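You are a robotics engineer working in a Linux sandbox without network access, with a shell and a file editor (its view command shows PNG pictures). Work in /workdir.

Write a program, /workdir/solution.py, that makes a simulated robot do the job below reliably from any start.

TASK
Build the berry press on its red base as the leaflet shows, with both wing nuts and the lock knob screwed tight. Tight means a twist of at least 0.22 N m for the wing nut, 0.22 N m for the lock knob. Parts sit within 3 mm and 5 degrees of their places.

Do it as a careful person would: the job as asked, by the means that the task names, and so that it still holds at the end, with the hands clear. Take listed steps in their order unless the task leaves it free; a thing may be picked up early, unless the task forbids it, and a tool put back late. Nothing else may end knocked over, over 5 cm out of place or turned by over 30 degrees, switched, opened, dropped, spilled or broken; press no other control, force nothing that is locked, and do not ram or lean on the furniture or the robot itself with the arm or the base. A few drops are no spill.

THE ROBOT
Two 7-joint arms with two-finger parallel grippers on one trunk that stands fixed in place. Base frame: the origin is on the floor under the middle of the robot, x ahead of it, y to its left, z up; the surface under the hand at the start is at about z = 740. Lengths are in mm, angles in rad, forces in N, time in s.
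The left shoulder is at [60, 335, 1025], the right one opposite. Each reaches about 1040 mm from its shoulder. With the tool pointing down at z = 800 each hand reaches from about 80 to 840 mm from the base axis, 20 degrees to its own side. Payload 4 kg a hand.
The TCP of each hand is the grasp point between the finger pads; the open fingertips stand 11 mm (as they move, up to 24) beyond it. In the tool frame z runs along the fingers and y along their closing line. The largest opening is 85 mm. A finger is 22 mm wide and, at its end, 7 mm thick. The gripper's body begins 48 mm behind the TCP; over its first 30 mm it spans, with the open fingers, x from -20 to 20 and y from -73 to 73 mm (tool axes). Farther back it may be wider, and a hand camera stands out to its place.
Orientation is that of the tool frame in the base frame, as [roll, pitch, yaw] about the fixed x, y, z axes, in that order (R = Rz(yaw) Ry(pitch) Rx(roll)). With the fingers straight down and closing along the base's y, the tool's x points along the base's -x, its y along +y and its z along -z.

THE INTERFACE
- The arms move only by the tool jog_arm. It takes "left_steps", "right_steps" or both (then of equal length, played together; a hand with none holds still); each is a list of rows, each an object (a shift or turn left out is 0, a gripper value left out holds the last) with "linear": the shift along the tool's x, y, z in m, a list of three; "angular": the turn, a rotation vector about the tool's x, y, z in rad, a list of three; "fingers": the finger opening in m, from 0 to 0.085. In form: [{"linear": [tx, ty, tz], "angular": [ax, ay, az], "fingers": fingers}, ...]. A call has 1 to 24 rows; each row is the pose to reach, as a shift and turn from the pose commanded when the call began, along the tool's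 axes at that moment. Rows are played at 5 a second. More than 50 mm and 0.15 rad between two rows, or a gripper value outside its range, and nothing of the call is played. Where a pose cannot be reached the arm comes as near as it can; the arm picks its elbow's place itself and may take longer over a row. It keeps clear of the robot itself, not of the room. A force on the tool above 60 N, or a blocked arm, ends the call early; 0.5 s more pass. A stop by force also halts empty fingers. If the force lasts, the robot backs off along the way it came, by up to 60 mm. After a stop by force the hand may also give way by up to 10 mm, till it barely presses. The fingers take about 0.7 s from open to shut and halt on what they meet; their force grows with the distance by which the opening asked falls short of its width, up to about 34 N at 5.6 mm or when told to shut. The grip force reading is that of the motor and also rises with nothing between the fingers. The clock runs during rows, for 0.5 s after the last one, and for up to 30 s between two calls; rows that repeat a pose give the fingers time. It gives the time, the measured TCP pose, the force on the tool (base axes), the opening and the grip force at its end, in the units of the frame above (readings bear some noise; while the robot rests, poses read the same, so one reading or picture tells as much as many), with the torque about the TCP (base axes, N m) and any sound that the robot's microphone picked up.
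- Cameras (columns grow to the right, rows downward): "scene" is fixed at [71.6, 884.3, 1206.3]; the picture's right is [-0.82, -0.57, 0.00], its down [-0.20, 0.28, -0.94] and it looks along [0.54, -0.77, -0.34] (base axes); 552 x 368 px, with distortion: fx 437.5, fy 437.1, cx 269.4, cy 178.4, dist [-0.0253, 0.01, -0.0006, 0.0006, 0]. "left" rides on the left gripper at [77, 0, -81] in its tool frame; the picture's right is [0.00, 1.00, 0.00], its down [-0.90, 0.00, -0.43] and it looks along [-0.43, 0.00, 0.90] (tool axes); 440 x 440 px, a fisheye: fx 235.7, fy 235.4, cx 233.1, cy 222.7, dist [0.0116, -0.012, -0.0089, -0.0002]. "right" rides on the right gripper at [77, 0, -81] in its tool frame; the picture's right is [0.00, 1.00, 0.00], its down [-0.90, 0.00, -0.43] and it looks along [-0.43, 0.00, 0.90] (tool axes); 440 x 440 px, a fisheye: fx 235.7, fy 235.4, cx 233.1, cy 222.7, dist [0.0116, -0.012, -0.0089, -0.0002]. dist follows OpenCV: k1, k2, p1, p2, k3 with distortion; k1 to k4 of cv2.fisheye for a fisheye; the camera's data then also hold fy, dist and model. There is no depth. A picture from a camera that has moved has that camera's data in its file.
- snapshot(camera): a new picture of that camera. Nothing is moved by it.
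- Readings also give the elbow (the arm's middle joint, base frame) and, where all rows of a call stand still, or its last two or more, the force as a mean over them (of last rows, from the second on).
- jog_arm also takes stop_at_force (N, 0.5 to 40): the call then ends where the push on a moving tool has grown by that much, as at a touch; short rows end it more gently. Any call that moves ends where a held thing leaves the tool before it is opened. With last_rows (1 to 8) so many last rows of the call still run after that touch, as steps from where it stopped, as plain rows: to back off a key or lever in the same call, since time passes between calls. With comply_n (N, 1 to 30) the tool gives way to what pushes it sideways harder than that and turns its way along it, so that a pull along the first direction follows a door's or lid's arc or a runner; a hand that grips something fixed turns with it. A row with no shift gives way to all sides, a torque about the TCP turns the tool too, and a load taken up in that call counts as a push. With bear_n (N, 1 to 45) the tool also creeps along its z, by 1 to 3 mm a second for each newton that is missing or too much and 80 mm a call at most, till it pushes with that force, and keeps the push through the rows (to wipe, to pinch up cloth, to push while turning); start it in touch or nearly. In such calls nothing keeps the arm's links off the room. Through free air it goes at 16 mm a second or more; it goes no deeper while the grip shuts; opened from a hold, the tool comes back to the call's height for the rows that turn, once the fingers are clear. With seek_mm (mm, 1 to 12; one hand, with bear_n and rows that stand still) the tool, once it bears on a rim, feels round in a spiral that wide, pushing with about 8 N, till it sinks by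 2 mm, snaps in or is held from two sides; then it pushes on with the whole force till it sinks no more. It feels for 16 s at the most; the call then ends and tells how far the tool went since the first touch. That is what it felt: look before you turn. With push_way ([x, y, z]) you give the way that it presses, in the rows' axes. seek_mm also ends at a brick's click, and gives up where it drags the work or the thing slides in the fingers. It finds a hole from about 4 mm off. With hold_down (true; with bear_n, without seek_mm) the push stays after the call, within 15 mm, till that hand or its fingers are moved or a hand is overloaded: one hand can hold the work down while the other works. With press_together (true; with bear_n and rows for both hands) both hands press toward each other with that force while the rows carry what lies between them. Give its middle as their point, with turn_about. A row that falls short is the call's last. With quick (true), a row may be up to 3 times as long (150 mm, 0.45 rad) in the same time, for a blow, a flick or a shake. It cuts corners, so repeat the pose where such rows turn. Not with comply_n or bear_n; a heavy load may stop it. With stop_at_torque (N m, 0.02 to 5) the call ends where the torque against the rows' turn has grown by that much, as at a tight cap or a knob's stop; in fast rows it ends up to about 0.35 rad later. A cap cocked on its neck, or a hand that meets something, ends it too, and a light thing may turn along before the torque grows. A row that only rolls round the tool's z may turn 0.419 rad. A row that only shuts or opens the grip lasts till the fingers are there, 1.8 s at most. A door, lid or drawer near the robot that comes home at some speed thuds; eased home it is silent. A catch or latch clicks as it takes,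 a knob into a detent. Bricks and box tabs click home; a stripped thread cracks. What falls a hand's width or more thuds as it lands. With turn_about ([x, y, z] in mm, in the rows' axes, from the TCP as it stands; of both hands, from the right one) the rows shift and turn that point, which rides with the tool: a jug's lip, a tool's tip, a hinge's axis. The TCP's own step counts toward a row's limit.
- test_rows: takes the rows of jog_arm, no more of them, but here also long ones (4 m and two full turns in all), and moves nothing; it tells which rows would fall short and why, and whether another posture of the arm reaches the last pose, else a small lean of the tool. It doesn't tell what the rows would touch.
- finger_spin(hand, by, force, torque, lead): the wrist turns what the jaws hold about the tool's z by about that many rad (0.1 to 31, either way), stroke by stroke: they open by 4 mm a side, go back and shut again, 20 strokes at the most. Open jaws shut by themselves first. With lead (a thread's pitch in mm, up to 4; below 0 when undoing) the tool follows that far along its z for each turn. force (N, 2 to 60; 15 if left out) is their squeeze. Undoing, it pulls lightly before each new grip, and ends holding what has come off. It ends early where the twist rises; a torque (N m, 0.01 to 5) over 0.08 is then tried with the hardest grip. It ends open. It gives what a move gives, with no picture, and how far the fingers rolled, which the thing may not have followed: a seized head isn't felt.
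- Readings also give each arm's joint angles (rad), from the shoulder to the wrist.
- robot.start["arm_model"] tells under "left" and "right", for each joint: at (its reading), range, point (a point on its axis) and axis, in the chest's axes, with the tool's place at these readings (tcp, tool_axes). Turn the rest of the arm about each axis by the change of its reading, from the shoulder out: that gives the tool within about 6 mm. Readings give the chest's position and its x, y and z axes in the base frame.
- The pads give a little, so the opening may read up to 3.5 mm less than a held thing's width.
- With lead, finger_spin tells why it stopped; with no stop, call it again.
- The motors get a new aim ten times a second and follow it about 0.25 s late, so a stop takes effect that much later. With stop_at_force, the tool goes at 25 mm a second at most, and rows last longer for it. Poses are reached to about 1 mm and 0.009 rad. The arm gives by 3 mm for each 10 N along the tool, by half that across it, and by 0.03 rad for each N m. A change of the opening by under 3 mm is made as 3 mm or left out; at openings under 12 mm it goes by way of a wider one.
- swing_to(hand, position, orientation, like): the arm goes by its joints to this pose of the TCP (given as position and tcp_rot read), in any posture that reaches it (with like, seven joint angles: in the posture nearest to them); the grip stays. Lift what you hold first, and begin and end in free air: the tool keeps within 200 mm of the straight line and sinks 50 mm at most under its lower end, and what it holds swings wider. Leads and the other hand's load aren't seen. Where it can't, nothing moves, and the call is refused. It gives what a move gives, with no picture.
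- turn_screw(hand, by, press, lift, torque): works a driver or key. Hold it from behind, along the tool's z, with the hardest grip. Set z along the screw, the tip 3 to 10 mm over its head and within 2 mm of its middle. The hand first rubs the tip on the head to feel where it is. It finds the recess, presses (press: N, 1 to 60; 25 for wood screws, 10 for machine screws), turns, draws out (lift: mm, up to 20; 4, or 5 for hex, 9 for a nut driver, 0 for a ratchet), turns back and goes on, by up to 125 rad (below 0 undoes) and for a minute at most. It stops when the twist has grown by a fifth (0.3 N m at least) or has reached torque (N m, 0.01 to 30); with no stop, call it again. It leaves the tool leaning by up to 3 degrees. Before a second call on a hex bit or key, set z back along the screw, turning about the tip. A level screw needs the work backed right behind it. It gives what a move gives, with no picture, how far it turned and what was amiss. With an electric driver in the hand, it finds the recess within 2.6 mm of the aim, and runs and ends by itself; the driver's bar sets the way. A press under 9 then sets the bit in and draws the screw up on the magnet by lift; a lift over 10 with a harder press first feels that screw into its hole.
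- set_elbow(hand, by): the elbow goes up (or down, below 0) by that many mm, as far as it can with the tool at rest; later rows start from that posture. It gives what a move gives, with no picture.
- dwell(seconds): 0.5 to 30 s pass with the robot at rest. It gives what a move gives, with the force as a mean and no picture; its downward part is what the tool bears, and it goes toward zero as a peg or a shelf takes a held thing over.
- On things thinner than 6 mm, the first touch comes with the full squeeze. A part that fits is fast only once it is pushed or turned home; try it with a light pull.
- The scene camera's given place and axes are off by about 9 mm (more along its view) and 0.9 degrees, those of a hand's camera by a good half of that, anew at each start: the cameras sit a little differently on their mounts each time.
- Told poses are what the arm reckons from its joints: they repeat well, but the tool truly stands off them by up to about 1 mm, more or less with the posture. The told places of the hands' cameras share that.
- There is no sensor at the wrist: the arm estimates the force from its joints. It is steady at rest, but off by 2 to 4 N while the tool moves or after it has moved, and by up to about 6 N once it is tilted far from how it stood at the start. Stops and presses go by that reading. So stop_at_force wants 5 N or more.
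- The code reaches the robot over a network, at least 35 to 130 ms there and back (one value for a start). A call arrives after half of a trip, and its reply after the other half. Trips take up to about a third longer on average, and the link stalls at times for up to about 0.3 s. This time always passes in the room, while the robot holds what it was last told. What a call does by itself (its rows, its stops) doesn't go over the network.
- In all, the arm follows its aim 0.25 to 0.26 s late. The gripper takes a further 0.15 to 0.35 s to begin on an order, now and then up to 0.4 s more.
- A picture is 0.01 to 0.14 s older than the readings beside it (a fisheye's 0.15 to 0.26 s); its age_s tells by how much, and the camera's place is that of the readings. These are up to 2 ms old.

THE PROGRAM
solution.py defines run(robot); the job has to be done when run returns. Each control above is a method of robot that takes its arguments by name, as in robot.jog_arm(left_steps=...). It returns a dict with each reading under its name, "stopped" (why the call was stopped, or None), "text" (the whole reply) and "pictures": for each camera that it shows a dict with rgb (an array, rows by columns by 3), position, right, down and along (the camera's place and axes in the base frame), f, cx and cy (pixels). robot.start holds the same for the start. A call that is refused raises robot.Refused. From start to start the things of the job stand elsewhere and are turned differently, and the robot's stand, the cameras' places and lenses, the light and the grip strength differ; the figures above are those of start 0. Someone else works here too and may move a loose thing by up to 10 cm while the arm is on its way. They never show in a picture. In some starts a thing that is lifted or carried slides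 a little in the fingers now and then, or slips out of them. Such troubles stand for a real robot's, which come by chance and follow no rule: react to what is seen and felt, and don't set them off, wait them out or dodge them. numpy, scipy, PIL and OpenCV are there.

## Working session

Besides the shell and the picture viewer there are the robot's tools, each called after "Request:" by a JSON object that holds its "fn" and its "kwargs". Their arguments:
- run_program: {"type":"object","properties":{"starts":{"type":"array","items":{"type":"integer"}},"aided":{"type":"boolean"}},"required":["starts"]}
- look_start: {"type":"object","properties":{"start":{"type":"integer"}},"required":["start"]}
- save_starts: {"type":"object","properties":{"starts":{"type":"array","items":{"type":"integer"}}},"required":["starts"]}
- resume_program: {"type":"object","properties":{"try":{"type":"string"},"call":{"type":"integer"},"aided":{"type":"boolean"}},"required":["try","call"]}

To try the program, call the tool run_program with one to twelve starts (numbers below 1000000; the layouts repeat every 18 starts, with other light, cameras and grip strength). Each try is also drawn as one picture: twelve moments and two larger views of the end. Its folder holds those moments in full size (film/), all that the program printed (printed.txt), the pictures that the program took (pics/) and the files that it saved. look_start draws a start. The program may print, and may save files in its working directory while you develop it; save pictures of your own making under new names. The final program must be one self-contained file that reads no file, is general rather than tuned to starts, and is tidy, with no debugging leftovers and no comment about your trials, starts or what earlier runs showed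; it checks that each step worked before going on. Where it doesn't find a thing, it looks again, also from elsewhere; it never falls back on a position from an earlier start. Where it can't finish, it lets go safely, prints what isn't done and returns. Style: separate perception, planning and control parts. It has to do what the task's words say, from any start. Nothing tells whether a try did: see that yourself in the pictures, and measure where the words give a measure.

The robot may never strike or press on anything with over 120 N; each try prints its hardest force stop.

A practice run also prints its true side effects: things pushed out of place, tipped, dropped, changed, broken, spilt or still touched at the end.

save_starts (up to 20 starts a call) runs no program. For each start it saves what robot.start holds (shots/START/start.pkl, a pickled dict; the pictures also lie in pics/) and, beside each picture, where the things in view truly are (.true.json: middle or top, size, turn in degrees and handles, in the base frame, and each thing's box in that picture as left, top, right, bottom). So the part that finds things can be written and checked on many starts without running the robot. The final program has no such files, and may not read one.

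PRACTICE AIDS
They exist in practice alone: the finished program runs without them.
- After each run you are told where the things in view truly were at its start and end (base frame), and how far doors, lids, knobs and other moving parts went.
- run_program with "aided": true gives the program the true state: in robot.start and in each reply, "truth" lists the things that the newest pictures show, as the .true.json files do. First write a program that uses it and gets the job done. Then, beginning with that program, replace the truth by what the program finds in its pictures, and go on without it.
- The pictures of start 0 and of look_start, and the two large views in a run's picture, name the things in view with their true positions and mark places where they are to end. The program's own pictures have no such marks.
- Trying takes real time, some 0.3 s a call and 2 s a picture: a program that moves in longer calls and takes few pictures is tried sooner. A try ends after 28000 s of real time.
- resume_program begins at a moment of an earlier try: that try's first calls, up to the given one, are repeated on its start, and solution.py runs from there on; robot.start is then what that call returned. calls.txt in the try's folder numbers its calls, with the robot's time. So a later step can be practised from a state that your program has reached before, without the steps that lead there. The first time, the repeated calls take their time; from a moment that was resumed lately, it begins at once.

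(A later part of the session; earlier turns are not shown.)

View /workdir/view/cs1.png

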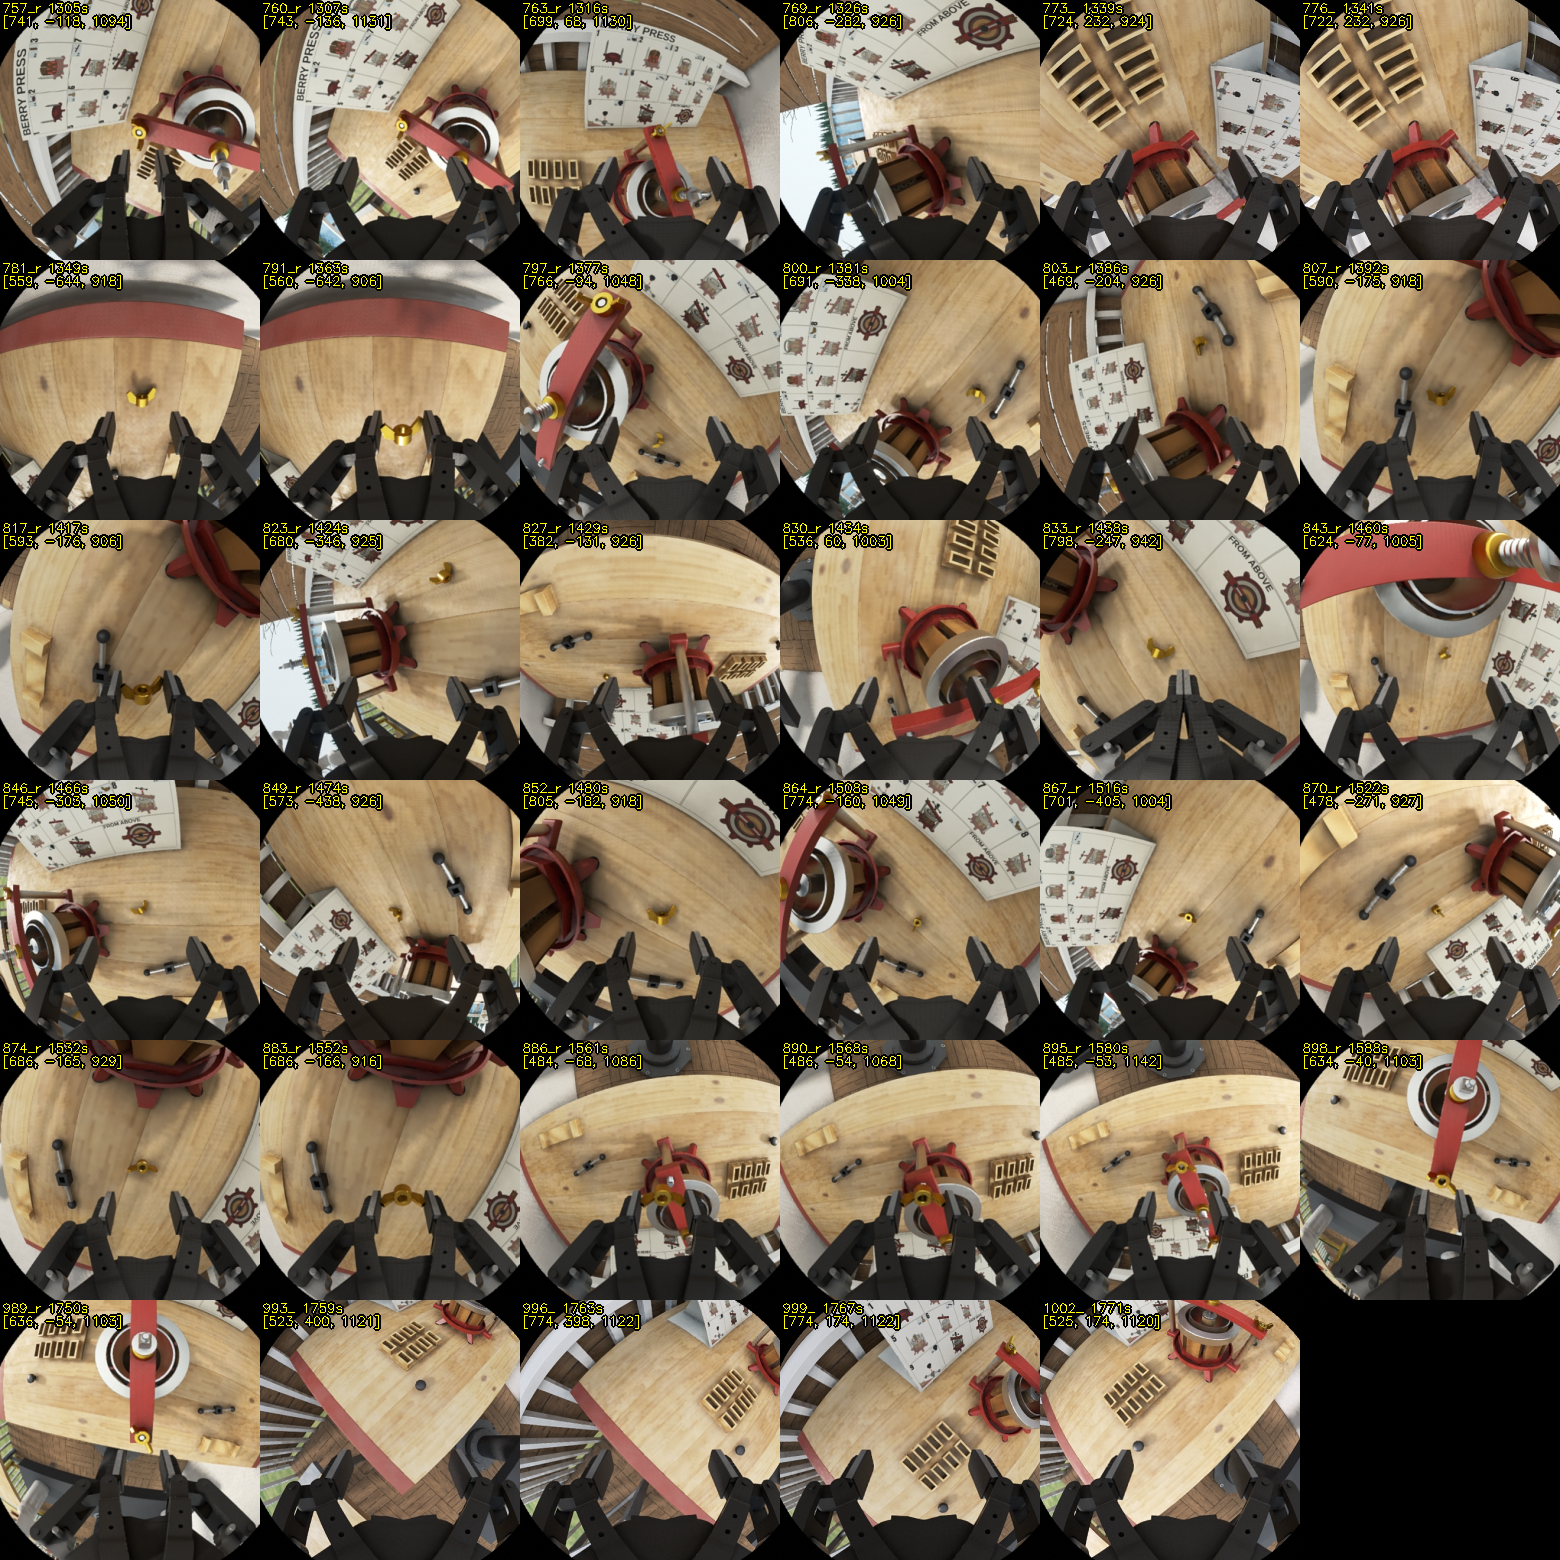

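View /workdir/view/cs.png

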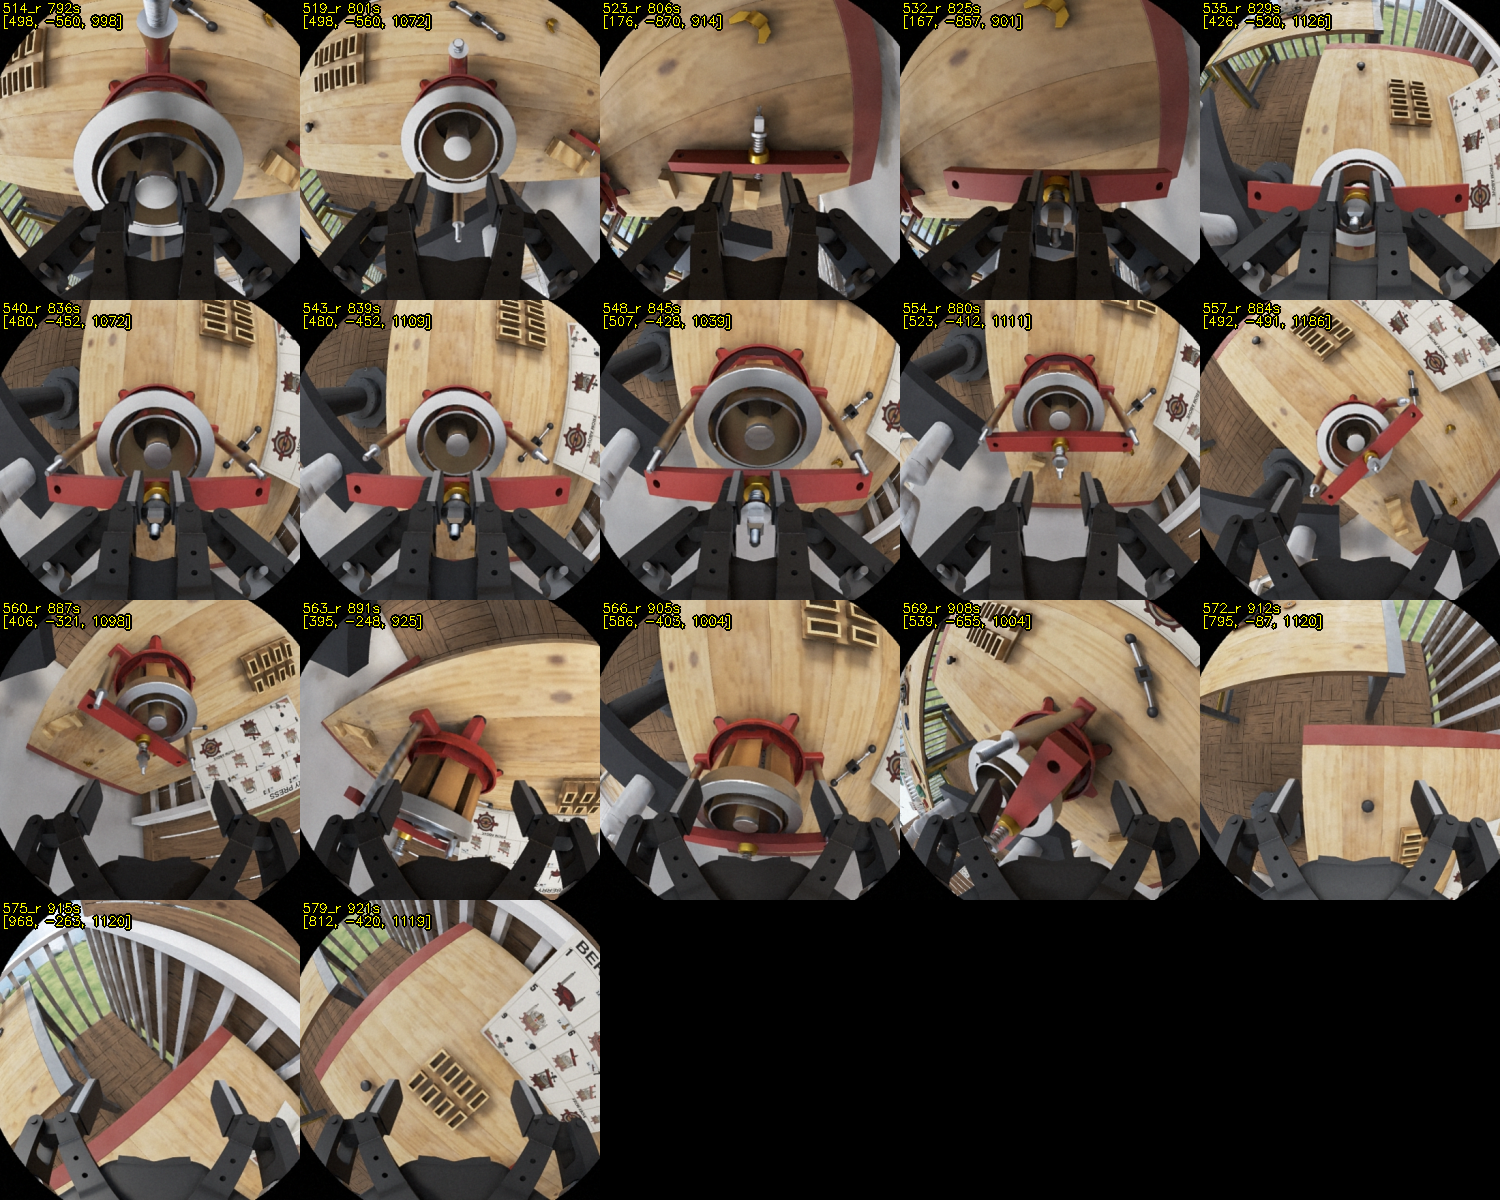

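```bash
cd /workdir && sed -n 1,330p src/c_perception.py
```

```text
# ======================================================================================
# Perception: cameras, edge fits of the models, and the search for things on the table
# ======================================================================================

CAMERA = pose([77, 0, -81], np.array([[0, -0.90266, -0.43035], [1, 0, 0], [0, -0.43035, 0.90266]]))
TABLE_COLOUR = np.array([180.0, 150.0, 110.0])
TO_CHANNELS = np.array([[1, 1, 1], [3, -3, 0], [0, 3, -3]], np.float32).T / 3
# Outline of the open gripper as its own camera sees it: ends of straight pieces, tool frame.
GRIPPER_OUTLINE = np.reshape([
    8.98, -48.67, 9.74, 8.61, -44.75, 9.78, 3.08, -43.3, 12.18, -9.84, -43.47, 12.43,
    -13.01, -43.48, 6.42, -12.99, -43.43, -23.51, 9.33, -44.89, 3.1, 9.29, -44.91, -0.3,
    5.07, -57.07, -3.06, 5.46, -56.9, -22.69, 5.55, -66.94, -32.54, 5.6, -62.05, -30.77,
    10.42, -74.77, -42.83, 10.76, -72.39, -58.59, 10.6, -71.14, -34.5, 10.65, -69.44, -34.16,
    15.65, -39.83, -55.76, 15.79, -31.72, -65.22, -13.4, -62.26, -44.49, -13.51, -59.91, -63.26,
    6.24, -22.41, -53.11, 6.42, -20.51, -51.61, 6.26, -19.08, -50.66, 6.1, -16.32, -49.43,
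    8.55, -13.67, -48.18, 8.63, -7.7, -48.24, 8.64, -4.81, -49.1, 8.74, -0.34, -50.33], (-1, 2, 3))
OUTLINE_BIAS = pose([0.85, 0, 0], Y * -0.0015)


def told_pose(picture):
    u, _, vt = np.linalg.svd(np.column_stack([picture['right'], picture['down'], picture['along']]))
    return pose(picture['position'], u @ vt)


def tint_of(name, channels):
    """How well (0..1) colours, given as brightness, red - green and green - blue, suit a tint."""
    light = channels[..., 0]
    red, yellow = channels[..., 1] / (light + 12), channels[..., 2] / (light + 12)
    if name == 'red':
        return ramp(red - 1.5 * yellow, 0.0, 0.3)
    if name == 'oak':
        return ramp(red, 0.08, 0.16) * ramp(yellow - 0.4 * red, 0, 0.05) * ramp(yellow - red, 0.3, 0.2)
    if name == 'brass':
        return ramp(yellow, 0.42, 0.6)
    if name == 'black':
        return ramp(light, 115, 80) * ramp(np.maximum(red, yellow), 0.2, 0.1)
    return ramp(light, 60, 90) * ramp(np.maximum(red, yellow), 0.21, 0.13)


class View:
    """A picture with its camera's pose and the grippers that may stand in the way."""

    def __init__(self, picture, camera, grippers=()):
        self.camera, self.eye, self.grippers = camera, camera[:3, 3], grippers
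        self.focal = np.array([picture['f'], picture['fy']])
        self.centre = np.array([picture['cx'], picture['cy']])
        self.dist, self.fisheye = np.array(picture['dist'], float), picture['model'] == 'fisheye'
        self.rgb = picture['rgb']
        self.gain, self.margin = np.ones(3), 0.0

    def wary(self, margin):
        """The same view, but blind close beside things in front, whose outlines are easily taken for those behind."""
        view = copy.copy(self)
        view.margin = margin
        return view

    @property
    def channels(self):
        return cv2.transform(self.rgb.astype(np.float32), (TO_CHANNELS.T * self.gain).astype(np.float32))

    def project(self, points):
        p = (points - self.eye) @ self.camera[:3, :3]
        k = self.dist
        if self.fisheye:
            off = np.hypot(p[..., 0], p[..., 1]) + 1e-9
            angle = np.arctan2(off, p[..., 2])
            a2 = np.minimum(angle, 1.2) ** 2
            scale = angle * (1 + a2 * (k[0] + a2 * (k[1] + a2 * (k[2] + a2 * k[3])))) / off
        else:
            depth = np.maximum(p[..., 2], 1e-3)
            r2 = np.minimum((p[..., 0] ** 2 + p[..., 1] ** 2) / depth ** 2, 2)
            scale = (1 + r2 * (k[0] + r2 * k[1])) / depth
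        return p[..., :2] * scale[..., None] * self.focal + self.centre

    def in_frame(self, pixels):
        u, v = pixels[..., 0], pixels[..., 1]
        inside = (u > 3) & (v > 3) & (u < self.rgb.shape[1] - 4) & (v < self.rgb.shape[0] - 4)
        return inside & (np.hypot(u - self.centre[0], v - self.centre[1]) < 236) if self.fisheye else inside

    def sees(self, points, others=()):
        """Which points are in the picture and hidden by no gripper and none of the other things."""
        seen = self.in_frame(self.project(points))
        for width, T in self.grippers:
            if seen.any():
                back = inverse(T)
                seen[seen] = ~gripper_shape(width).hides(carry(back, points[seen]), carry(back, self.eye), -0.7)
        for other, aside in itertools.product(others, {-self.margin, self.margin}):
            seen[seen] = ~other.hides(points[seen], self.eye + aside * self.camera[:3, 0])
        return seen

    @staticmethod
    def sample(image, pixels, how=cv2.INTER_LINEAR):
        flat = pixels.astype(np.float32).reshape(len(pixels), -1, 2)
        return cv2.remap(image, flat, None, how).reshape(pixels.shape[:-1] + image.shape[2:])

    def colours(self, pixels, how=cv2.INTER_LINEAR):
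        return (self.sample(self.rgb, pixels, how) * self.gain).astype(np.float32) @ TO_CHANNELS

    def balance(self, table):
        """Scale the colours so that the bare table top looks the same in every picture."""
        top = carry(table, lattice(np.arange(-330, 331, 15), np.arange(-540, 541, 15), [0]))
        top = top[norm(top - self.eye) < 600]
        top = top[self.sees(top)]
        if len(top) > 30:
            rgb = self.sample(self.rgb, self.project(top)).astype(float) + 1
            warm = rgb[(rgb[:, 0] > 1.15 * rgb[:, 2]) & (rgb[:, 1] > 0.7 * rgb[:, 0])]
            if len(warm) > 20:
                self.gain = TABLE_COLOUR / np.median(warm[warm[:, 1] >= np.percentile(warm[:, 1], 30)], axis=0)

    def edges_near(self, points, tangents, reach):
        """Edges across the given lines: the lines' normals, and offsets (px) and weights of edges."""
        pixels = self.project(points)
        along = unit(self.project(points + 0.05 * tangents) - pixels)
        normal = along[:, ::-1] * [1, -1]
        steps = np.arange(-reach - 1.5, reach + 1.51, 0.5)
        spots = pixels[:, None, None] + normal[:, None, None] * steps[:, None, None] \
            + along[:, None, None] * np.array([-1.2, 0, 1.2])[:, None]
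        profile = self.colours(spots, cv2.INTER_CUBIC).mean(2)
        slope = norm(profile[:, 3:] - profile[:, :-3]) / np.sqrt((profile[:, 3:, 0] + profile[:, :-3, 0] + 30) / 110)
        before, here, after = slope[:, :-2], slope[:, 1:-1], slope[:, 2:]
        peak = (here >= before) & (here > after)
        offset = steps[2:-3] + 0.25 + 0.25 * peak * (before - after) / np.minimum(before - 2 * here + after, -1e-6)
        return normal, offset, peak * here ** 2 / (here ** 2 + 64)

    def slopes(self, points, normal):
        """How far (px) each point moves along its normal for each mm that it is shifted."""
        pixels = self.project(points)
        return np.column_stack([((self.project(points + 0.01 * axis) - pixels) * normal).sum(1) for axis in (X, Y, Z)]) * 100


def settle_on_edges(jacobian, offsets, weights, width, prior, pull):
    """The step that lays lines on the edges near them, and the certainty of that step."""
    step = np.zeros(len(prior))
    for _ in range(6):
        near = weights * np.exp(-0.5 * ((offsets - (jacobian @ step)[:, None]) / width) ** 2)
        found = near.sum(1)
        target = (near * offsets).sum(1) / (found + 1e-9)
        weighted = jacobian.T * (found / (found + 0.15) / width ** 2)
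        certainty = weighted @ jacobian + prior
        step = np.linalg.solve(certainty, weighted @ target + prior @ pull)
    return step, certainty


def calibrate_mount(pictures):
    """The camera's pose on its hand, from the outline of the open gripper in its pictures."""
    grey = np.sort([p['rgb'].mean(2, dtype=np.float32) for p in pictures], axis=0)[len(pictures) // 2:].mean(0)
    picture = dict(pictures[0], rgb=np.dstack([grey] * 3))
    pieces = np.vstack([GRIPPER_OUTLINE, GRIPPER_OUTLINE * [1, -1, 1]])
    run = pieces[:, 1] - pieces[:, 0]
    points = np.vstack([pieces[:, 0] + share * run for share in (0.1, 0.5, 0.9)])
    tangents = np.tile(unit(run), (3, 1))

    def view(error):
        return View(picture, CAMERA @ pose(error[:3], error[3:] / 300))

    error, random = np.zeros(6), np.random.RandomState(0)
    normal = view(error).edges_near(points, tangents, 1)[0]
    slope = np.dstack([cv2.Sobel(cv2.GaussianBlur(grey, (0, 0), 1.3), cv2.CV_32F, *d) for d in ((1, 0), (0, 1))])
    for spread in (1, 0.4, 0.15):
        tries = error + random.randn(1200, 6) * [5, 5, 5, 3, 3, 3] * spread
        found = View.sample(slope, np.array([view(e).project(points) for e in tries]))
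        error = tries[np.sqrt(abs((found * normal).sum(2))).sum(1).argmax()]
    for width in (2, 1.5, 1, 0.7, 0.6):
        pixels = view(error).project(points)
        normal, offsets, weights = view(error).edges_near(points, tangents, np.ceil(3 * width))
        weights[(pixels[:, 1] > 434) | (norm(pixels - view(error).centre) > 244)] = 0
        jacobian = np.column_stack([((view(error + 1e-3 * e).project(points) - pixels) * normal).sum(1) * 1e3
                                    for e in np.eye(6)])
        error = error + settle_on_edges(jacobian, offsets, weights, width, np.eye(6) / 25, -error)[0]
    return view(error).camera @ OUTLINE_BIAS


def camera_pose(picture, tool, mount):
    """The camera's pose; both told orientations are rounded, so their mean is used."""
    return pose(tool[:3, 3], blend(tool, told_pose(picture) @ inverse(CAMERA), 0.5)[:3, :3]) @ mount


class Thing:
    """A thing of some kind at a pose, with the evidence for it."""

    def __init__(self, kind, T):
        self.kind, self.pose = kind, T
        self.support = self.colour = self.shown = 0.0
        self.views = []

    @property
    def middle(self):
        return carry(self.pose, self.kind.middle)

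    @property
    def score(self):
        return self.support * (0.3 + 0.7 * self.colour) * min(1, 0.6 + self.shown)

    def hides(self, points, eye):
        hidden = np.zeros(len(points), bool)
        ray = points - eye
        share = np.clip(ray @ (self.middle - eye) / (ray ** 2).sum(1), 0, 1)
        near = norm(eye + share[:, None] * ray - self.middle) < self.kind.radius
        if near.any():
            back = inverse(self.pose)
            hidden[near] = self.kind.shape.hides(carry(back, points[near]), carry(back, eye))
        return hidden

    def gap(self, points, radii=0.0, cap=1.0):
        """Free room between balls and the thing, at most `cap`."""
        gaps = np.full(len(points), float(cap))
        radii = np.broadcast_to(radii, len(points))
        away = points - self.middle
        near = np.nonzero(np.einsum('ij,ij->i', away, away) < (self.kind.radius + radii + cap) ** 2)[0]
        if len(near):
            gaps[near] = self.kind.shape.gap(carry(inverse(self.pose), points[near]), radii[near], cap)
        return gaps

    def lines_in(self, view, others):
        """The thing's lines that the view shows, in the thing's frame."""
        eye = carry(inverse(self.pose), view.eye)
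        points, tangents = self.kind.shape.outline(eye)
        keep = (norm(np.cross(tangents, unit(points - eye))) > 0.25) & ~self.kind.shape.hides(points, eye)
        whole = keep.sum()
        keep[keep] = view.sees(carry(self.pose, points[keep]), others)
        return points[keep], tangents[keep], keep.sum() / max(whole, 1)

    def fit(self, views, spread, others=(), widths=(2.5, 1.5, 1, 0.7), axes=np.eye(3)):
        """Lay the model on the edges in the views. `spread`: how far the pose may be off,
        in mm along and rad about the axes."""
        first, middle = self.pose, self.middle
        both = np.kron(np.eye(2), axes)
        prior = both @ np.diag(1 / np.square(spread)) @ both.T
        for turn, width in enumerate(widths):
            if turn in (0, len(widths) - 2):
                shown = [(view, *self.lines_in(view, others)[:2]) for view in views]
            rows = []
            for view, points, tangents in shown:
                if len(points) > 2:
                    points = carry(self.pose, points)
                    normal, *edges = view.edges_near(points, tangents @ self.pose[:3, :3].T, np.ceil(3 * width))
                    slopes = view.slopes(points, normal)
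                    rows.append((np.hstack([slopes, np.cross(points - self.middle, slopes)]), *edges))
            if not rows:
                break
            pull = np.r_[middle - self.middle, turn_between(self.pose, first)]
            step, certainty = settle_on_edges(*(np.vstack(part) for part in zip(*rows)), width, prior, pull)
            self.pose = shifted(turned(self.pose, step[3:], self.middle), step[:3])
            self.doubt = np.sqrt(np.diag(np.linalg.inv(certainty)))
        return self.judge(views, others)

    def judge(self, views, others=()):
        """Measure how much of the model lies on edges, and how well the colour suits."""
        support, colour, self.shown, tinted = [], [], 0.0, self.kind.tinted(self.pose)
        for view in views:
            points, tangents, share = self.lines_in(view, others)
            if len(points) < 3:
                continue
            self.shown += share / len(views)
            _, offsets, weights = view.edges_near(carry(self.pose, points), tangents @ self.pose[:3, :3].T, 2)
            support.append((weights * np.exp(-0.5 * (offsets / 0.8) ** 2)).max(1))
            spots = tinted[view.sees(tinted, others)]
            if len(spots):
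                colour.append(tint_of(self.kind.tint, view.colours(view.project(spots))))
        self.support = np.concatenate(support).mean() if support else 0.0
        self.colour = np.concatenate(colour).mean() if colour else float(len(tinted) == 0)
        return self


class Flat:
    """A view cast on the table top, in cells of a window: colours, edge directions, their weight,
    and the height up to which known things cover each cell."""

    def __init__(self, view, window, cell, low, high, table, known):
        self.eye, self.low, self.cell = carry(inverse(window), view.eye) / cell, low, cell
        x, y = np.meshgrid(np.arange(low[0], high[0]), np.arange(low[1], high[1]))
        points = carry(window, np.dstack([x, y, 0 * x]) * cell)
        blurred = cv2.GaussianBlur(view.channels, (0, 0), max(0.4 * view.focal[0] / self.eye[2], 0.4))
        self.colours = view.sample(blurred, view.project(points))
        coarse = points[::4, ::4]
        seen = view.sees(coarse.reshape(-1, 3)).reshape(coarse.shape[:2])
        seen = ndimage.binary_erosion(seen).repeat(4, 0).repeat(4, 1)[:len(x), :len(x.T)]
        self.weight = (seen * (self.eye[2] * cell / norm(points - view.eye)) ** 3).astype(np.float32)
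        dx, dy = (cv2.Sobel(self.colours, cv2.CV_32F, *d, scale=1 / 8) for d in ((1, 0), (0, 1)))
        xx, yy, xy = (dx * dx).sum(2), (dy * dy).sum(2), (dx * dy).sum(2)
        on_table = (abs(carry(inverse(table.pose), points)[..., :2]) < TABLE_HALF).all(2)
        strength = (0.4 + 0.6 * on_table.astype(np.float32)) / (xx + yy + 0.15 * (self.colours[..., 0] + 15))
        self.cover = np.zeros(x.shape, np.float32)
        solids = []
        for thing in [table, *known]:
            T = inverse(window) @ thing.pose
            spots, tangents, _ = thing.lines_in(view, ())
            cv2.polylines(strength, self.cast(carry(T, spots[:, None] + tangents[:, None] * [[-5], [5]])), False, 0, 2)
            solids += [carry(T, solid) for solid in thing.kind.shape.solids]
        for solid in sorted(solids, key=lambda solid: solid[:, 2].max()):
            cv2.fillConvexPoly(self.cover, cv2.convexHull(self.cast(solid)), solid[:, 2].max())
        self.edges = np.dstack([(xx - yy) * strength, 2 * xy * strength])

    def cast(self, points):
        points = points / self.cell
        scale = self.eye[2] / np.maximum(self.eye[2] - points[..., 2:], 0.2 * self.eye[2])
        return np.round(self.eye[:2] + (points[..., :2] - self.eye[:2]) * scale - self.low).astype(np.int32)

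    def tint(self, name):
        """How well each cell suits a tint; oak is told by being deeper in colour than the wood around it."""
        suits = tint_of(name, self.colours)
        if name == 'oak':
            depth = (self.colours[..., 1] + self.colours[..., 2]) / (self.colours[..., 0] + 12)
            around = cv2.blur(np.dstack([depth * suits, suits]) * self.weight[..., None], (int(90 / self.cell),) * 2)
            suits = suits * ramp(depth - around[..., 0] / (around[..., 1] + 1e-6), -0.01, 0.06)
        return suits[..., None]

    def lifted(self, image, height, size):
        """The weighted image, and its weight, as it lies on a level plane at this height."""
        weight = (self.weight * (self.cover < height + 4))[..., None]
        scale = self.eye[2] / max(self.eye[2] - height / self.cell, 1)
        origin = self.eye[:2] - (size // 2 + self.eye[:2]) * scale - self.low
        return cv2.warpAffine(np.dstack([image * weight, weight]), np.c_[np.eye(2) * scale, origin], tuple(size),
                              flags=cv2.INTER_LINEAR | cv2.WARP_INVERSE_MAP)


class Evidence:
    """Edges and colours from several views, laid together on level planes over a window."""

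    def __init__(self, views, window, half, cell, table, known=(), border=130):
        self.window, self.cell = window, cell
        self.reach, self.border = np.round(np.array(half) / cell).astype(int), int(border / cell)
        self.flats, self.layers = [], {}
        edge = self.reach + self.border
        for view in views:
            eye = carry(inverse(window), view.eye) / cell
            low = np.maximum(np.minimum(-edge, -1.5 * edge - 0.5 * eye[:2]), eye[:2] - 2 * eye[2])
            high = np.minimum(np.maximum(edge, 1.5 * edge - 0.5 * eye[:2]), eye[:2] + 2 * eye[2])
```

```bash
cd /workdir && sed -n 330,660p src/c_perception.py
```

```text
            high = np.minimum(np.maximum(edge, 1.5 * edge - 0.5 * eye[:2]), eye[:2] + 2 * eye[2])
            if (high - low).min() > 10:
                self.flats.append(Flat(view, window, cell, low, high, table, known))

    def gather(self, images, height):
        """The mean of the views' images at a height over the table, and how well that is seen."""
        size = 2 * (self.reach + self.border) + 1
        total = sum(flat.lifted(image, height, size) for flat, image in zip(self.flats, images))
        return cv2.split(total / (total[..., -1:] + 0.1))

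    def edges(self, height):
        height = 3 * round(height / 3)
        if height not in self.layers:
            self.layers[height] = self.gather([flat.edges for flat in self.flats], height)
        return self.layers[height]

    def add(self, total, layer, offset, share):
        x, y = round(offset[0] / self.cell) + self.border, round(offset[1] / self.cell) + self.border
        cv2.scaleAdd(layer[y:y + total.shape[0], x:x + total.shape[1]], share, total, total)

    def search(self, kind, rests, count):
        """The best guesses for a thing of this kind that lies in one of the given ways."""
        if not self.flats:
            return []
        tints = kind.tint and [flat.tint(kind.tint) - 0.4 for flat in self.flats]
        tint_at = functools.lru_cache(None)(lambda height: self.gather(tints, height)[0])
        guesses = []
        for rest in rests:
            points, angles = top_lines(kind, rest)
            tinted = kind.tinted(rest)
            best = np.full(tuple(2 * self.reach[::-1] + 1), -1, np.float32)
            best_yaw = np.zeros_like(best)
            for yaw in yaws_of(kind, rest, 1.6 * self.cell):
                spin, score = pose(turn=Z * yaw), np.zeros_like(best)
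                for k, (point, angle) in enumerate(zip(carry(spin, points).tolist(), angles + 2 * yaw)):
                    cos, sin, shown = self.edges(point[2])
                    self.add(score, cos, point, np.cos(angle) / len(points))
                    self.add(score, sin, point, np.sin(angle) / len(points))
                    if k % 3 == 0:
                        self.add(score, shown, point, -0.6 / len(points))
                for point in carry(spin, tinted).tolist():
                    self.add(score, tint_at(6 * round(point[2] / 6 + 0.4)), point, 0.6 / len(tinted))
                best_yaw[score > best] = yaw
                np.maximum(best, score, best)
            rows, columns = np.nonzero(best == cv2.dilate(best, np.ones((int(16 / self.cell) | 1,) * 2)))
            for rank, k in enumerate(np.argsort(-best[rows, columns])[:count]):
                at = (np.array([columns[k], rows[k]]) - self.reach) * self.cell
                T = self.window @ pose([*at, 0], Z * best_yaw[rows[k], columns[k]]) @ rest
                guesses.append((best[rows[k], columns[k]] + 0.2 * (rank == 0 and any(rest is r for r in kind.rests)), T))
        return [T for _, T in sorted(guesses, key=lambda guess: -guess[0])]


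def top_lines(kind, rest, most=56):
    """Level lines of a lying thing that show from above: points and doubled angles of their normals."""
    shape = kind.shape.moved(rest)
    points, tangents = shape.outline(np.array([1.0, 2.0, 3000.0]))
    shown = np.mean([~shape.hides(points, eye) for eye in circle(150, 400, 6, 0.3)], axis=0)
    keep = np.nonzero((shown > 0.7) & (abs(tangents[:, 2]) < 0.6))[0]
    keep = np.random.RandomState(0).permutation(keep)[:most]
    return points[keep], 2 * np.arctan2(tangents[keep, 1], tangents[keep, 0]) + np.pi


def yaws_of(kind, rest, step):
    """The turns on the table that look different, `step` mm apart at the thing's far end."""
    if kind.round and abs(rest[2, 2]) > 0.99:
        return [0.0]
    twice = any(np.allclose(HALF_TURN @ rest, rest @ twin, atol=0.1) for twin in kind.twins)
    span = np.pi if twice else 2 * np.pi
    far = min(norm(carry(rest, kind.corners)[:, :2]).max(), 90)
    return np.linspace(0, span, int(span * far / step) + 1, endpoint=False)


LEVEL = np.array([5, 5, 0.3, 0.005, 0.005, 0.1])
FLAT = np.array([5, 5, 0.002, 1e-5, 1e-5, 0.1])
LOOSE = np.array([5, 5, 6, 0.2, 0.2, 0.1])
CLOSE_WIDTHS = (4, 2.5, 1.5, 1, 0.7)


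def nearest_views(views, point, most=5):
    """The nearest views that have the point in their frame."""
    views = [view for view in views if view.in_frame(view.project(point))]
    return sorted(views, key=lambda view: norm(view.eye - point))[:most]


def clashes(thing, others):
    """Whether the thing would stand inside the table or one of the others."""
    skin = carry(thing.pose, thing.kind.skin)
    if skin[:, 2].min() < TABLE_Z - 5:
        return True
    for other in others:
        if norm(other.middle - thing.middle) < other.kind.radius + thing.kind.radius:
            deep = -7 if other.kind in (REST, LEAFLET) and thing.score > 0.52 else -3
            inner = (other.gap(np.vstack([skin, carry(thing.pose, thing.kind.core)])) < deep).sum()
            inner += (thing.gap(carry(other.pose, np.vstack([other.kind.skin, other.kind.core]))) < deep).sum()
            if inner > 3 or norm(other.middle - thing.middle) < 10 and other.kind is thing.kind:
                return True
    return False


def best_fit(kind, T, views, others, widths=(2.5, 1.5, 1, 0.7)):
    """Fit a guess, level as it is unless it clearly fits better when let loose."""
    thing = Thing(kind, T)
    views = nearest_views(views, thing.middle)
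    thing.fit(views, LEVEL, others, widths)
    if kind.leans and len(views) > 1 and thing.score > 0.2:
        loose = Thing(kind, T).fit(views, LOOSE, others, widths[:1] + widths)
        if loose.score > thing.score + 0.02:
            thing = loose
    if kind is BASE and thing.score > 0.3:
        turns = [Thing(kind, thing.pose @ pose(turn=Z * k * np.pi / 4)).judge(views, others) for k in range(8)]
        thing = max(turns, key=lambda t: t.score).fit(views, LEVEL, others, widths[1:])
    thing.views = views
    return thing


def reconsider(thing, others):
    """Try a doubtful fit in the poses that it is easily mistaken for."""
    first = thing
    for mistake in thing.kind.mistakes if 0.2 < thing.score < 0.56 and len(thing.views) > 1 else ():
        other = Thing(thing.kind, first.pose @ mistake).fit(first.views, LOOSE, others, CLOSE_WIDTHS)
        if other.score > thing.score + 0.02 and not clashes(other, others):
            other.views, thing = first.views, other
    return thing


def shake(thing, others, rounds):
    """Try to better a doubtful fit from disturbed poses."""
    random = np.random.RandomState(1)
    for _ in range(rounds):
        T = shifted(turned(thing.pose, random.randn(3) * 0.12, thing.middle), random.randn(3) * 4)
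        other = Thing(thing.kind, T).fit(thing.views, LOOSE, others)
        if other.score > thing.score + 0.005 and not clashes(other, others):
            other.views, thing = thing.views, other
    return thing


def plausible(kind, T, table, others):
    """Whether a guess has its weight over the table and is not for the most part inside another thing."""
    core = carry(T, kind.core)
    on_table = (abs(carry(inverse(table.pose), core.mean(0))[:2]) < TABLE_HALF).all()
    return on_table and not any((other.gap(core) < 0).mean() > 0.3 for other in others)


def least_score(thing):
    """The score from which a fit is believed. It is higher where no colour backs it, and for staves,
    for which wood grain and wooden holders are easily taken."""
    return 0.42 if thing.kind is STAVE or not len(thing.kind.tinted(thing.pose)) else 0.3


def find_things(views, window, half, cell, wanted, table, known):
    """Search a window of the table for so many things of each kind as `wanted` says."""
    found = []
    for least, leaning in ((0.56, False), (0.52, True), (0, True)):
        missing = {kind: count - sum(t.kind is kind for t in found) for kind, count in wanted.items()}
        if not any(missing.values()):
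            break
        evidence = Evidence(views, window, half, cell, table, known + found)
        fits = []
        for kind, count in missing.items():
            if count:
                guesses = evidence.search(kind, kind.rests + leaning * kind.leans, count + 3)
                guesses = [T for T in guesses if plausible(kind, T, table, known + found)]
                tried = [best_fit(kind, T, views, known + found) for T in guesses[:count + 1 + len(kind.rests) + 9 * leaning]]
                tried.sort(key=lambda t: -t.score)
                fits += [reconsider(t, known + found) if leaning and k < count + 2 else t for k, t in enumerate(tried)]
        for thing in sorted(fits, key=lambda t: -t.score):
            if missing[thing.kind] and thing.shown > 0.1 and plausible(thing.kind, thing.pose, table, known + found):
                if leaning and thing.kind.leans and 0.35 < thing.score < 0.62 and len(thing.views) > 1:
                    thing = shake(thing, known + found, 6)
                if thing.score > max(least, least_score(thing)) and not clashes(thing, known + found):
                    found.append(thing)
                    missing[thing.kind] -= 1
    return found


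def find_leaflet(views, table):
    evidence = Evidence(views, table.pose, TABLE_HALF - [100, 250], 5.0, table, border=270)
    fits = [Thing(LEAFLET, T).fit(views, LEVEL * [4, 4, 9, 4, 4, 1], widths=(6, 4, 3, 2, 1))
            for T in evidence.search(LEAFLET, LEAFLET.rests, 5)]
    return max(fits, key=lambda thing: thing.score)


def find_rest(bar, views, table, others):
    """The crossbar's rest, where the bar lies on it and hides most of it."""
    views = nearest_views(views, bar.middle)
    evidence = Evidence(views, pose([*bar.middle[:2], TABLE_Z]), (60, 60), 2.0, table, others)
    fits = [best_fit(REST, T, views, others) for T in evidence.search(REST, REST.rests, 8)]
    return sorted(fits, key=lambda thing: thing.score)[-1:]


def guess_table(pictures):
    """The table's rough pose, from where the pictures show light wood and the red strips at its ends."""
    cell = 8.0
    x, y = np.meshgrid(np.arange(-500, 1500, cell), np.arange(-1500, 1500, cell))
    plane = np.dstack([x, y, 0 * x + TABLE_Z])
    votes = 0
    for picture in pictures:
        view = View(picture, told_pose(picture))
        hue, depth, light = cv2.split(cv2.cvtColor(cv2.GaussianBlur(view.rgb, (0, 0), 0.8), cv2.COLOR_RGB2HSV))
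        warm = (hue > 11) & (hue < 28) & (depth > 43) & (light > 40)
        masks = np.dstack([warm & (light > 0.72 * np.percentile(light[warm], 92)),
                           ((hue < 7) | (hue > 167)) & (depth > 63), light > 0]) & (light > 45)[..., None]
        if view.fisheye:
            masks[290:] = False
        ahead = (plane - view.eye) @ view.camera[:3, 2:3] > 0
        votes = votes + view.sample(masks.astype(np.float32), view.project(plane)) * ahead
    wood, red, seen = cv2.split(votes)
    wood, red = (2 * wood - seen + red) / np.maximum(seen, 1), red / np.maximum(seen, 1)
    around = np.dstack(np.meshgrid(*[np.arange(-800, 801, cell)] * 2))

    def best_place(yaw):
        deep, wide = abs(around @ heading(yaw)[:2]), abs(around @ heading(yaw + np.pi / 2)[:2])
        top = (deep < 350) & (wide < 600)
        strips = top & (wide > 555)
        expected = 1.0 * (top & ~strips) - 0.7 * ((deep < 290) & (wide < 495)) - ((deep < 410) & (wide < 660) & ~top)
        score = sum(cv2.filter2D(image, -1, kernel.astype(np.float32), borderType=cv2.BORDER_CONSTANT)
                    for image, kernel in ((wood, expected), (red, 4 * strips)))
        return score.max(), yaw, plane.reshape(-1, 3)[score.argmax()].tolist()

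    yaw = max(map(best_place, np.radians(np.arange(-88, 90, 4))))[1]
    _, yaw, at = max(map(best_place, yaw + np.radians(np.arange(-3, 3.1, 0.5))))
    return Thing(TABLE, pose(at, Z * yaw))


def level_poses(thing):
    """The poses in which a thing can rest on the bare table where it is, and how far off each is (mm)."""
    kind = thing.kind
    for rest, twin in itertools.product(kind.rests, kind.twins):
        up = thing.pose[:3, :3] @ (rest @ twin)[2, :3]
        T = turned(thing.pose, unit(np.cross(up, Z)) * np.arccos(np.clip(up[2], -1, 1)), thing.middle)
        T = shifted(T, Z * (TABLE_Z - carry(T, kind.corners)[:, 2].min()))
        if abs(T[2, :3] @ (rest @ twin)[2, :3]) > 0.99:
            yield T, norm(carry(T, kind.corners) - carry(thing.pose, kind.corners)).max()


def laid_level(thing):
    return min(level_poses(thing), key=lambda pair: pair[1])


def settle(thing, others):
    """Lay a thing level, unless it shows clearly that it leans on something."""
    T, off = laid_level(thing)
    if off < 2.5 or not thing.kind.leans:
        thing.pose = T if thing.kind is not LEAFLET else thing.pose
    elif off < 12 and thing.views:
        level = Thing(thing.kind, T).fit(thing.views, FLAT, others)
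        propped = any(other.gap(carry(thing.pose, thing.kind.skin), 0, 3).min() < 3 for other in others)
        if level.score > thing.judge(thing.views, others).score - (0.01 if propped else 0.08) and not clashes(level, others):
            thing.pose = laid_level(level)[0]


def refit(thing, views, others):
    """A fresh fit of a thing in closer views; it keeps its tilt and height if it lies level, unless it has clearly rolled."""
    fresh = Thing(thing.kind, thing.pose).fit(views, FLAT, others, CLOSE_WIDTHS)
    rolled = [Thing(NUT, T).fit(views, FLAT, others, CLOSE_WIDTHS) for T, off in level_poses(thing) if thing.kind is NUT and 3 < off < 20]
    fresh = max([fit for fit in rolled if fit.support > fresh.support + 0.03] or [fresh], key=lambda fit: fit.support)
    fresh.views = views + thing.views[:3]
    if laid_level(thing)[1] > 0.5:
        both = Thing(thing.kind, thing.pose).fit(fresh.views, LOOSE, others, CLOSE_WIDTHS).judge(views, others)
        if both.score > fresh.score - 0.03:
            both.views, fresh = fresh.views, both
    return fresh


def fit_standing(kind, T, views, others):
    """Fit a part of the press that was last known at T, but may have been nudged along the table."""
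    best = Thing(kind, T).fit(views, [2, 2, 0.6, 0.002, 0.002, 0.01], others, CLOSE_WIDTHS[1:])
    if best.support < 0.5 and best.shown > 0.12:
        fits = [Thing(kind, shifted(T, by)).fit(views, LEVEL, others, CLOSE_WIDTHS) for by in (*circle(6, 0, 4), *circle(14, 0, 8))]
        best = max([fit for fit in fits if fit.support > max(best.support + 0.12, 0.5)] or [best], key=lambda fit: fit.support)
    return best


def most_likely(kind, T, views, others, steady, loose, guesses, axes=np.eye(3), pinch=None):
    """Fit a thing that ought to be at T, give or take `steady`. Another pose has to fit clearly better,
    the more so the farther it takes the thing from where it is pinched."""
    views = [view.wary(6) for view in views]
    best = Thing(kind, T).fit(views, steady, others, CLOSE_WIDTHS[2:], axes)
    needed = best.support + 0.08
    for guess in [T, *guesses]:
        if best.support < 0.72:
            other = Thing(kind, guess).fit(views, loose, others, CLOSE_WIDTHS, axes)
            slid = 0 if pinch is None else norm(carry(other.pose @ inverse(T), pinch) - pinch)
            merit = other.support - 0.012 * max(slid - 5, 0)
            if merit > needed and other.shown > 0.3:
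                best, needed = other, merit + 0.02
    best.views = views
    return best


def fit_in_hand(kind, T, tool, pinch, view, others, doubt):
    """Fit a held thing that was last known at T; it may have slid, or swung about the pinched spot.
    The knob's tilt does not show from above, and its weight has no lever."""
    steady = doubt * np.array([1, 0.6, 1, 0.008, 0.008, 0.008])
    loose = np.array([3, 0.6, 3, 0.03, 0.1, 0.03]) * np.repeat([1, {KNOB: 0.05, NUT: 3}.get(kind, 1)], 3)
    swings = (0,) if kind is KNOB else (0, 0.15, -0.15, 0.35, -0.35, 0.6, -0.6)
    guesses = [shifted(turned(T, swing * tool[:3, 1], pinch), -Z * slide) for swing in swings for slide in (0, 6)]
    return most_likely(kind, T, [view], others, steady, loose, guesses[1:], tool[:3, :3], pinch)


def fit_on_seat(kind, T, views, others):
    """Fit a part that ought to sit at T, but may have stuck higher up, aslant or beside its seat."""
    middle, spin = carry(T, kind.middle), 0.25 if kind is NUT else 0.02
    guesses = [shifted(T, Z * up) for up in (4, 8, 13, 19)]
    guesses += [shifted(turned(T, 0.12 * axis, middle), Z * 0.1 * kind.radius) for axis in (T[:3, 0], -T[:3, 0], T[:3, 1], -T[:3, 1])]
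    guesses += [shifted(T, T[:3, 0] * out + Z * up) for out in (-16, -9, 9, 16) for up in (6, 15) if kind is STAVE]
    guesses += [T @ pose(turn=Z * k * np.pi / 8) for k in range(1, 8) if kind is NUT]
    return most_likely(kind, T, views, others, [1, 1, 0.8, 0.008, 0.008, spin], [3, 3, 4, 0.08, 0.08, spin + 0.1], guesses)


def fit_on_thread(kind, T, sink, views, others):
    """Fit a nut or knob that was put on at T, however far it has been screwed down since."""
    guesses = [shifted(T, -Z * sink * share) @ pose(turn=Z * k * np.pi / 8) for k in range(1 if kind.round else 8) for share in (0, 0.5, 1)]
    fits = [Thing(kind, guess).fit(views, [1, 1, 2, 0.008, 0.008, 0.2], others, CLOSE_WIDTHS[1:]) for guess in guesses]
    return max(fits, key=lambda fit: fit.score)


def misfit(kind, T, wanted):
    """How far a part at T is from its seat, as a share of what counts as seated. The seat holds it
    sideways once it is down, so its height tells most."""
    turn = turn_between(wanted, T) * [1, 1, not (kind.round or kind is NUT)]
    return max(norm((carry(T, kind.middle) - carry(wanted, kind.middle)) / [5.5, 5.5, 2.8]), norm(turn) / 0.07)
```

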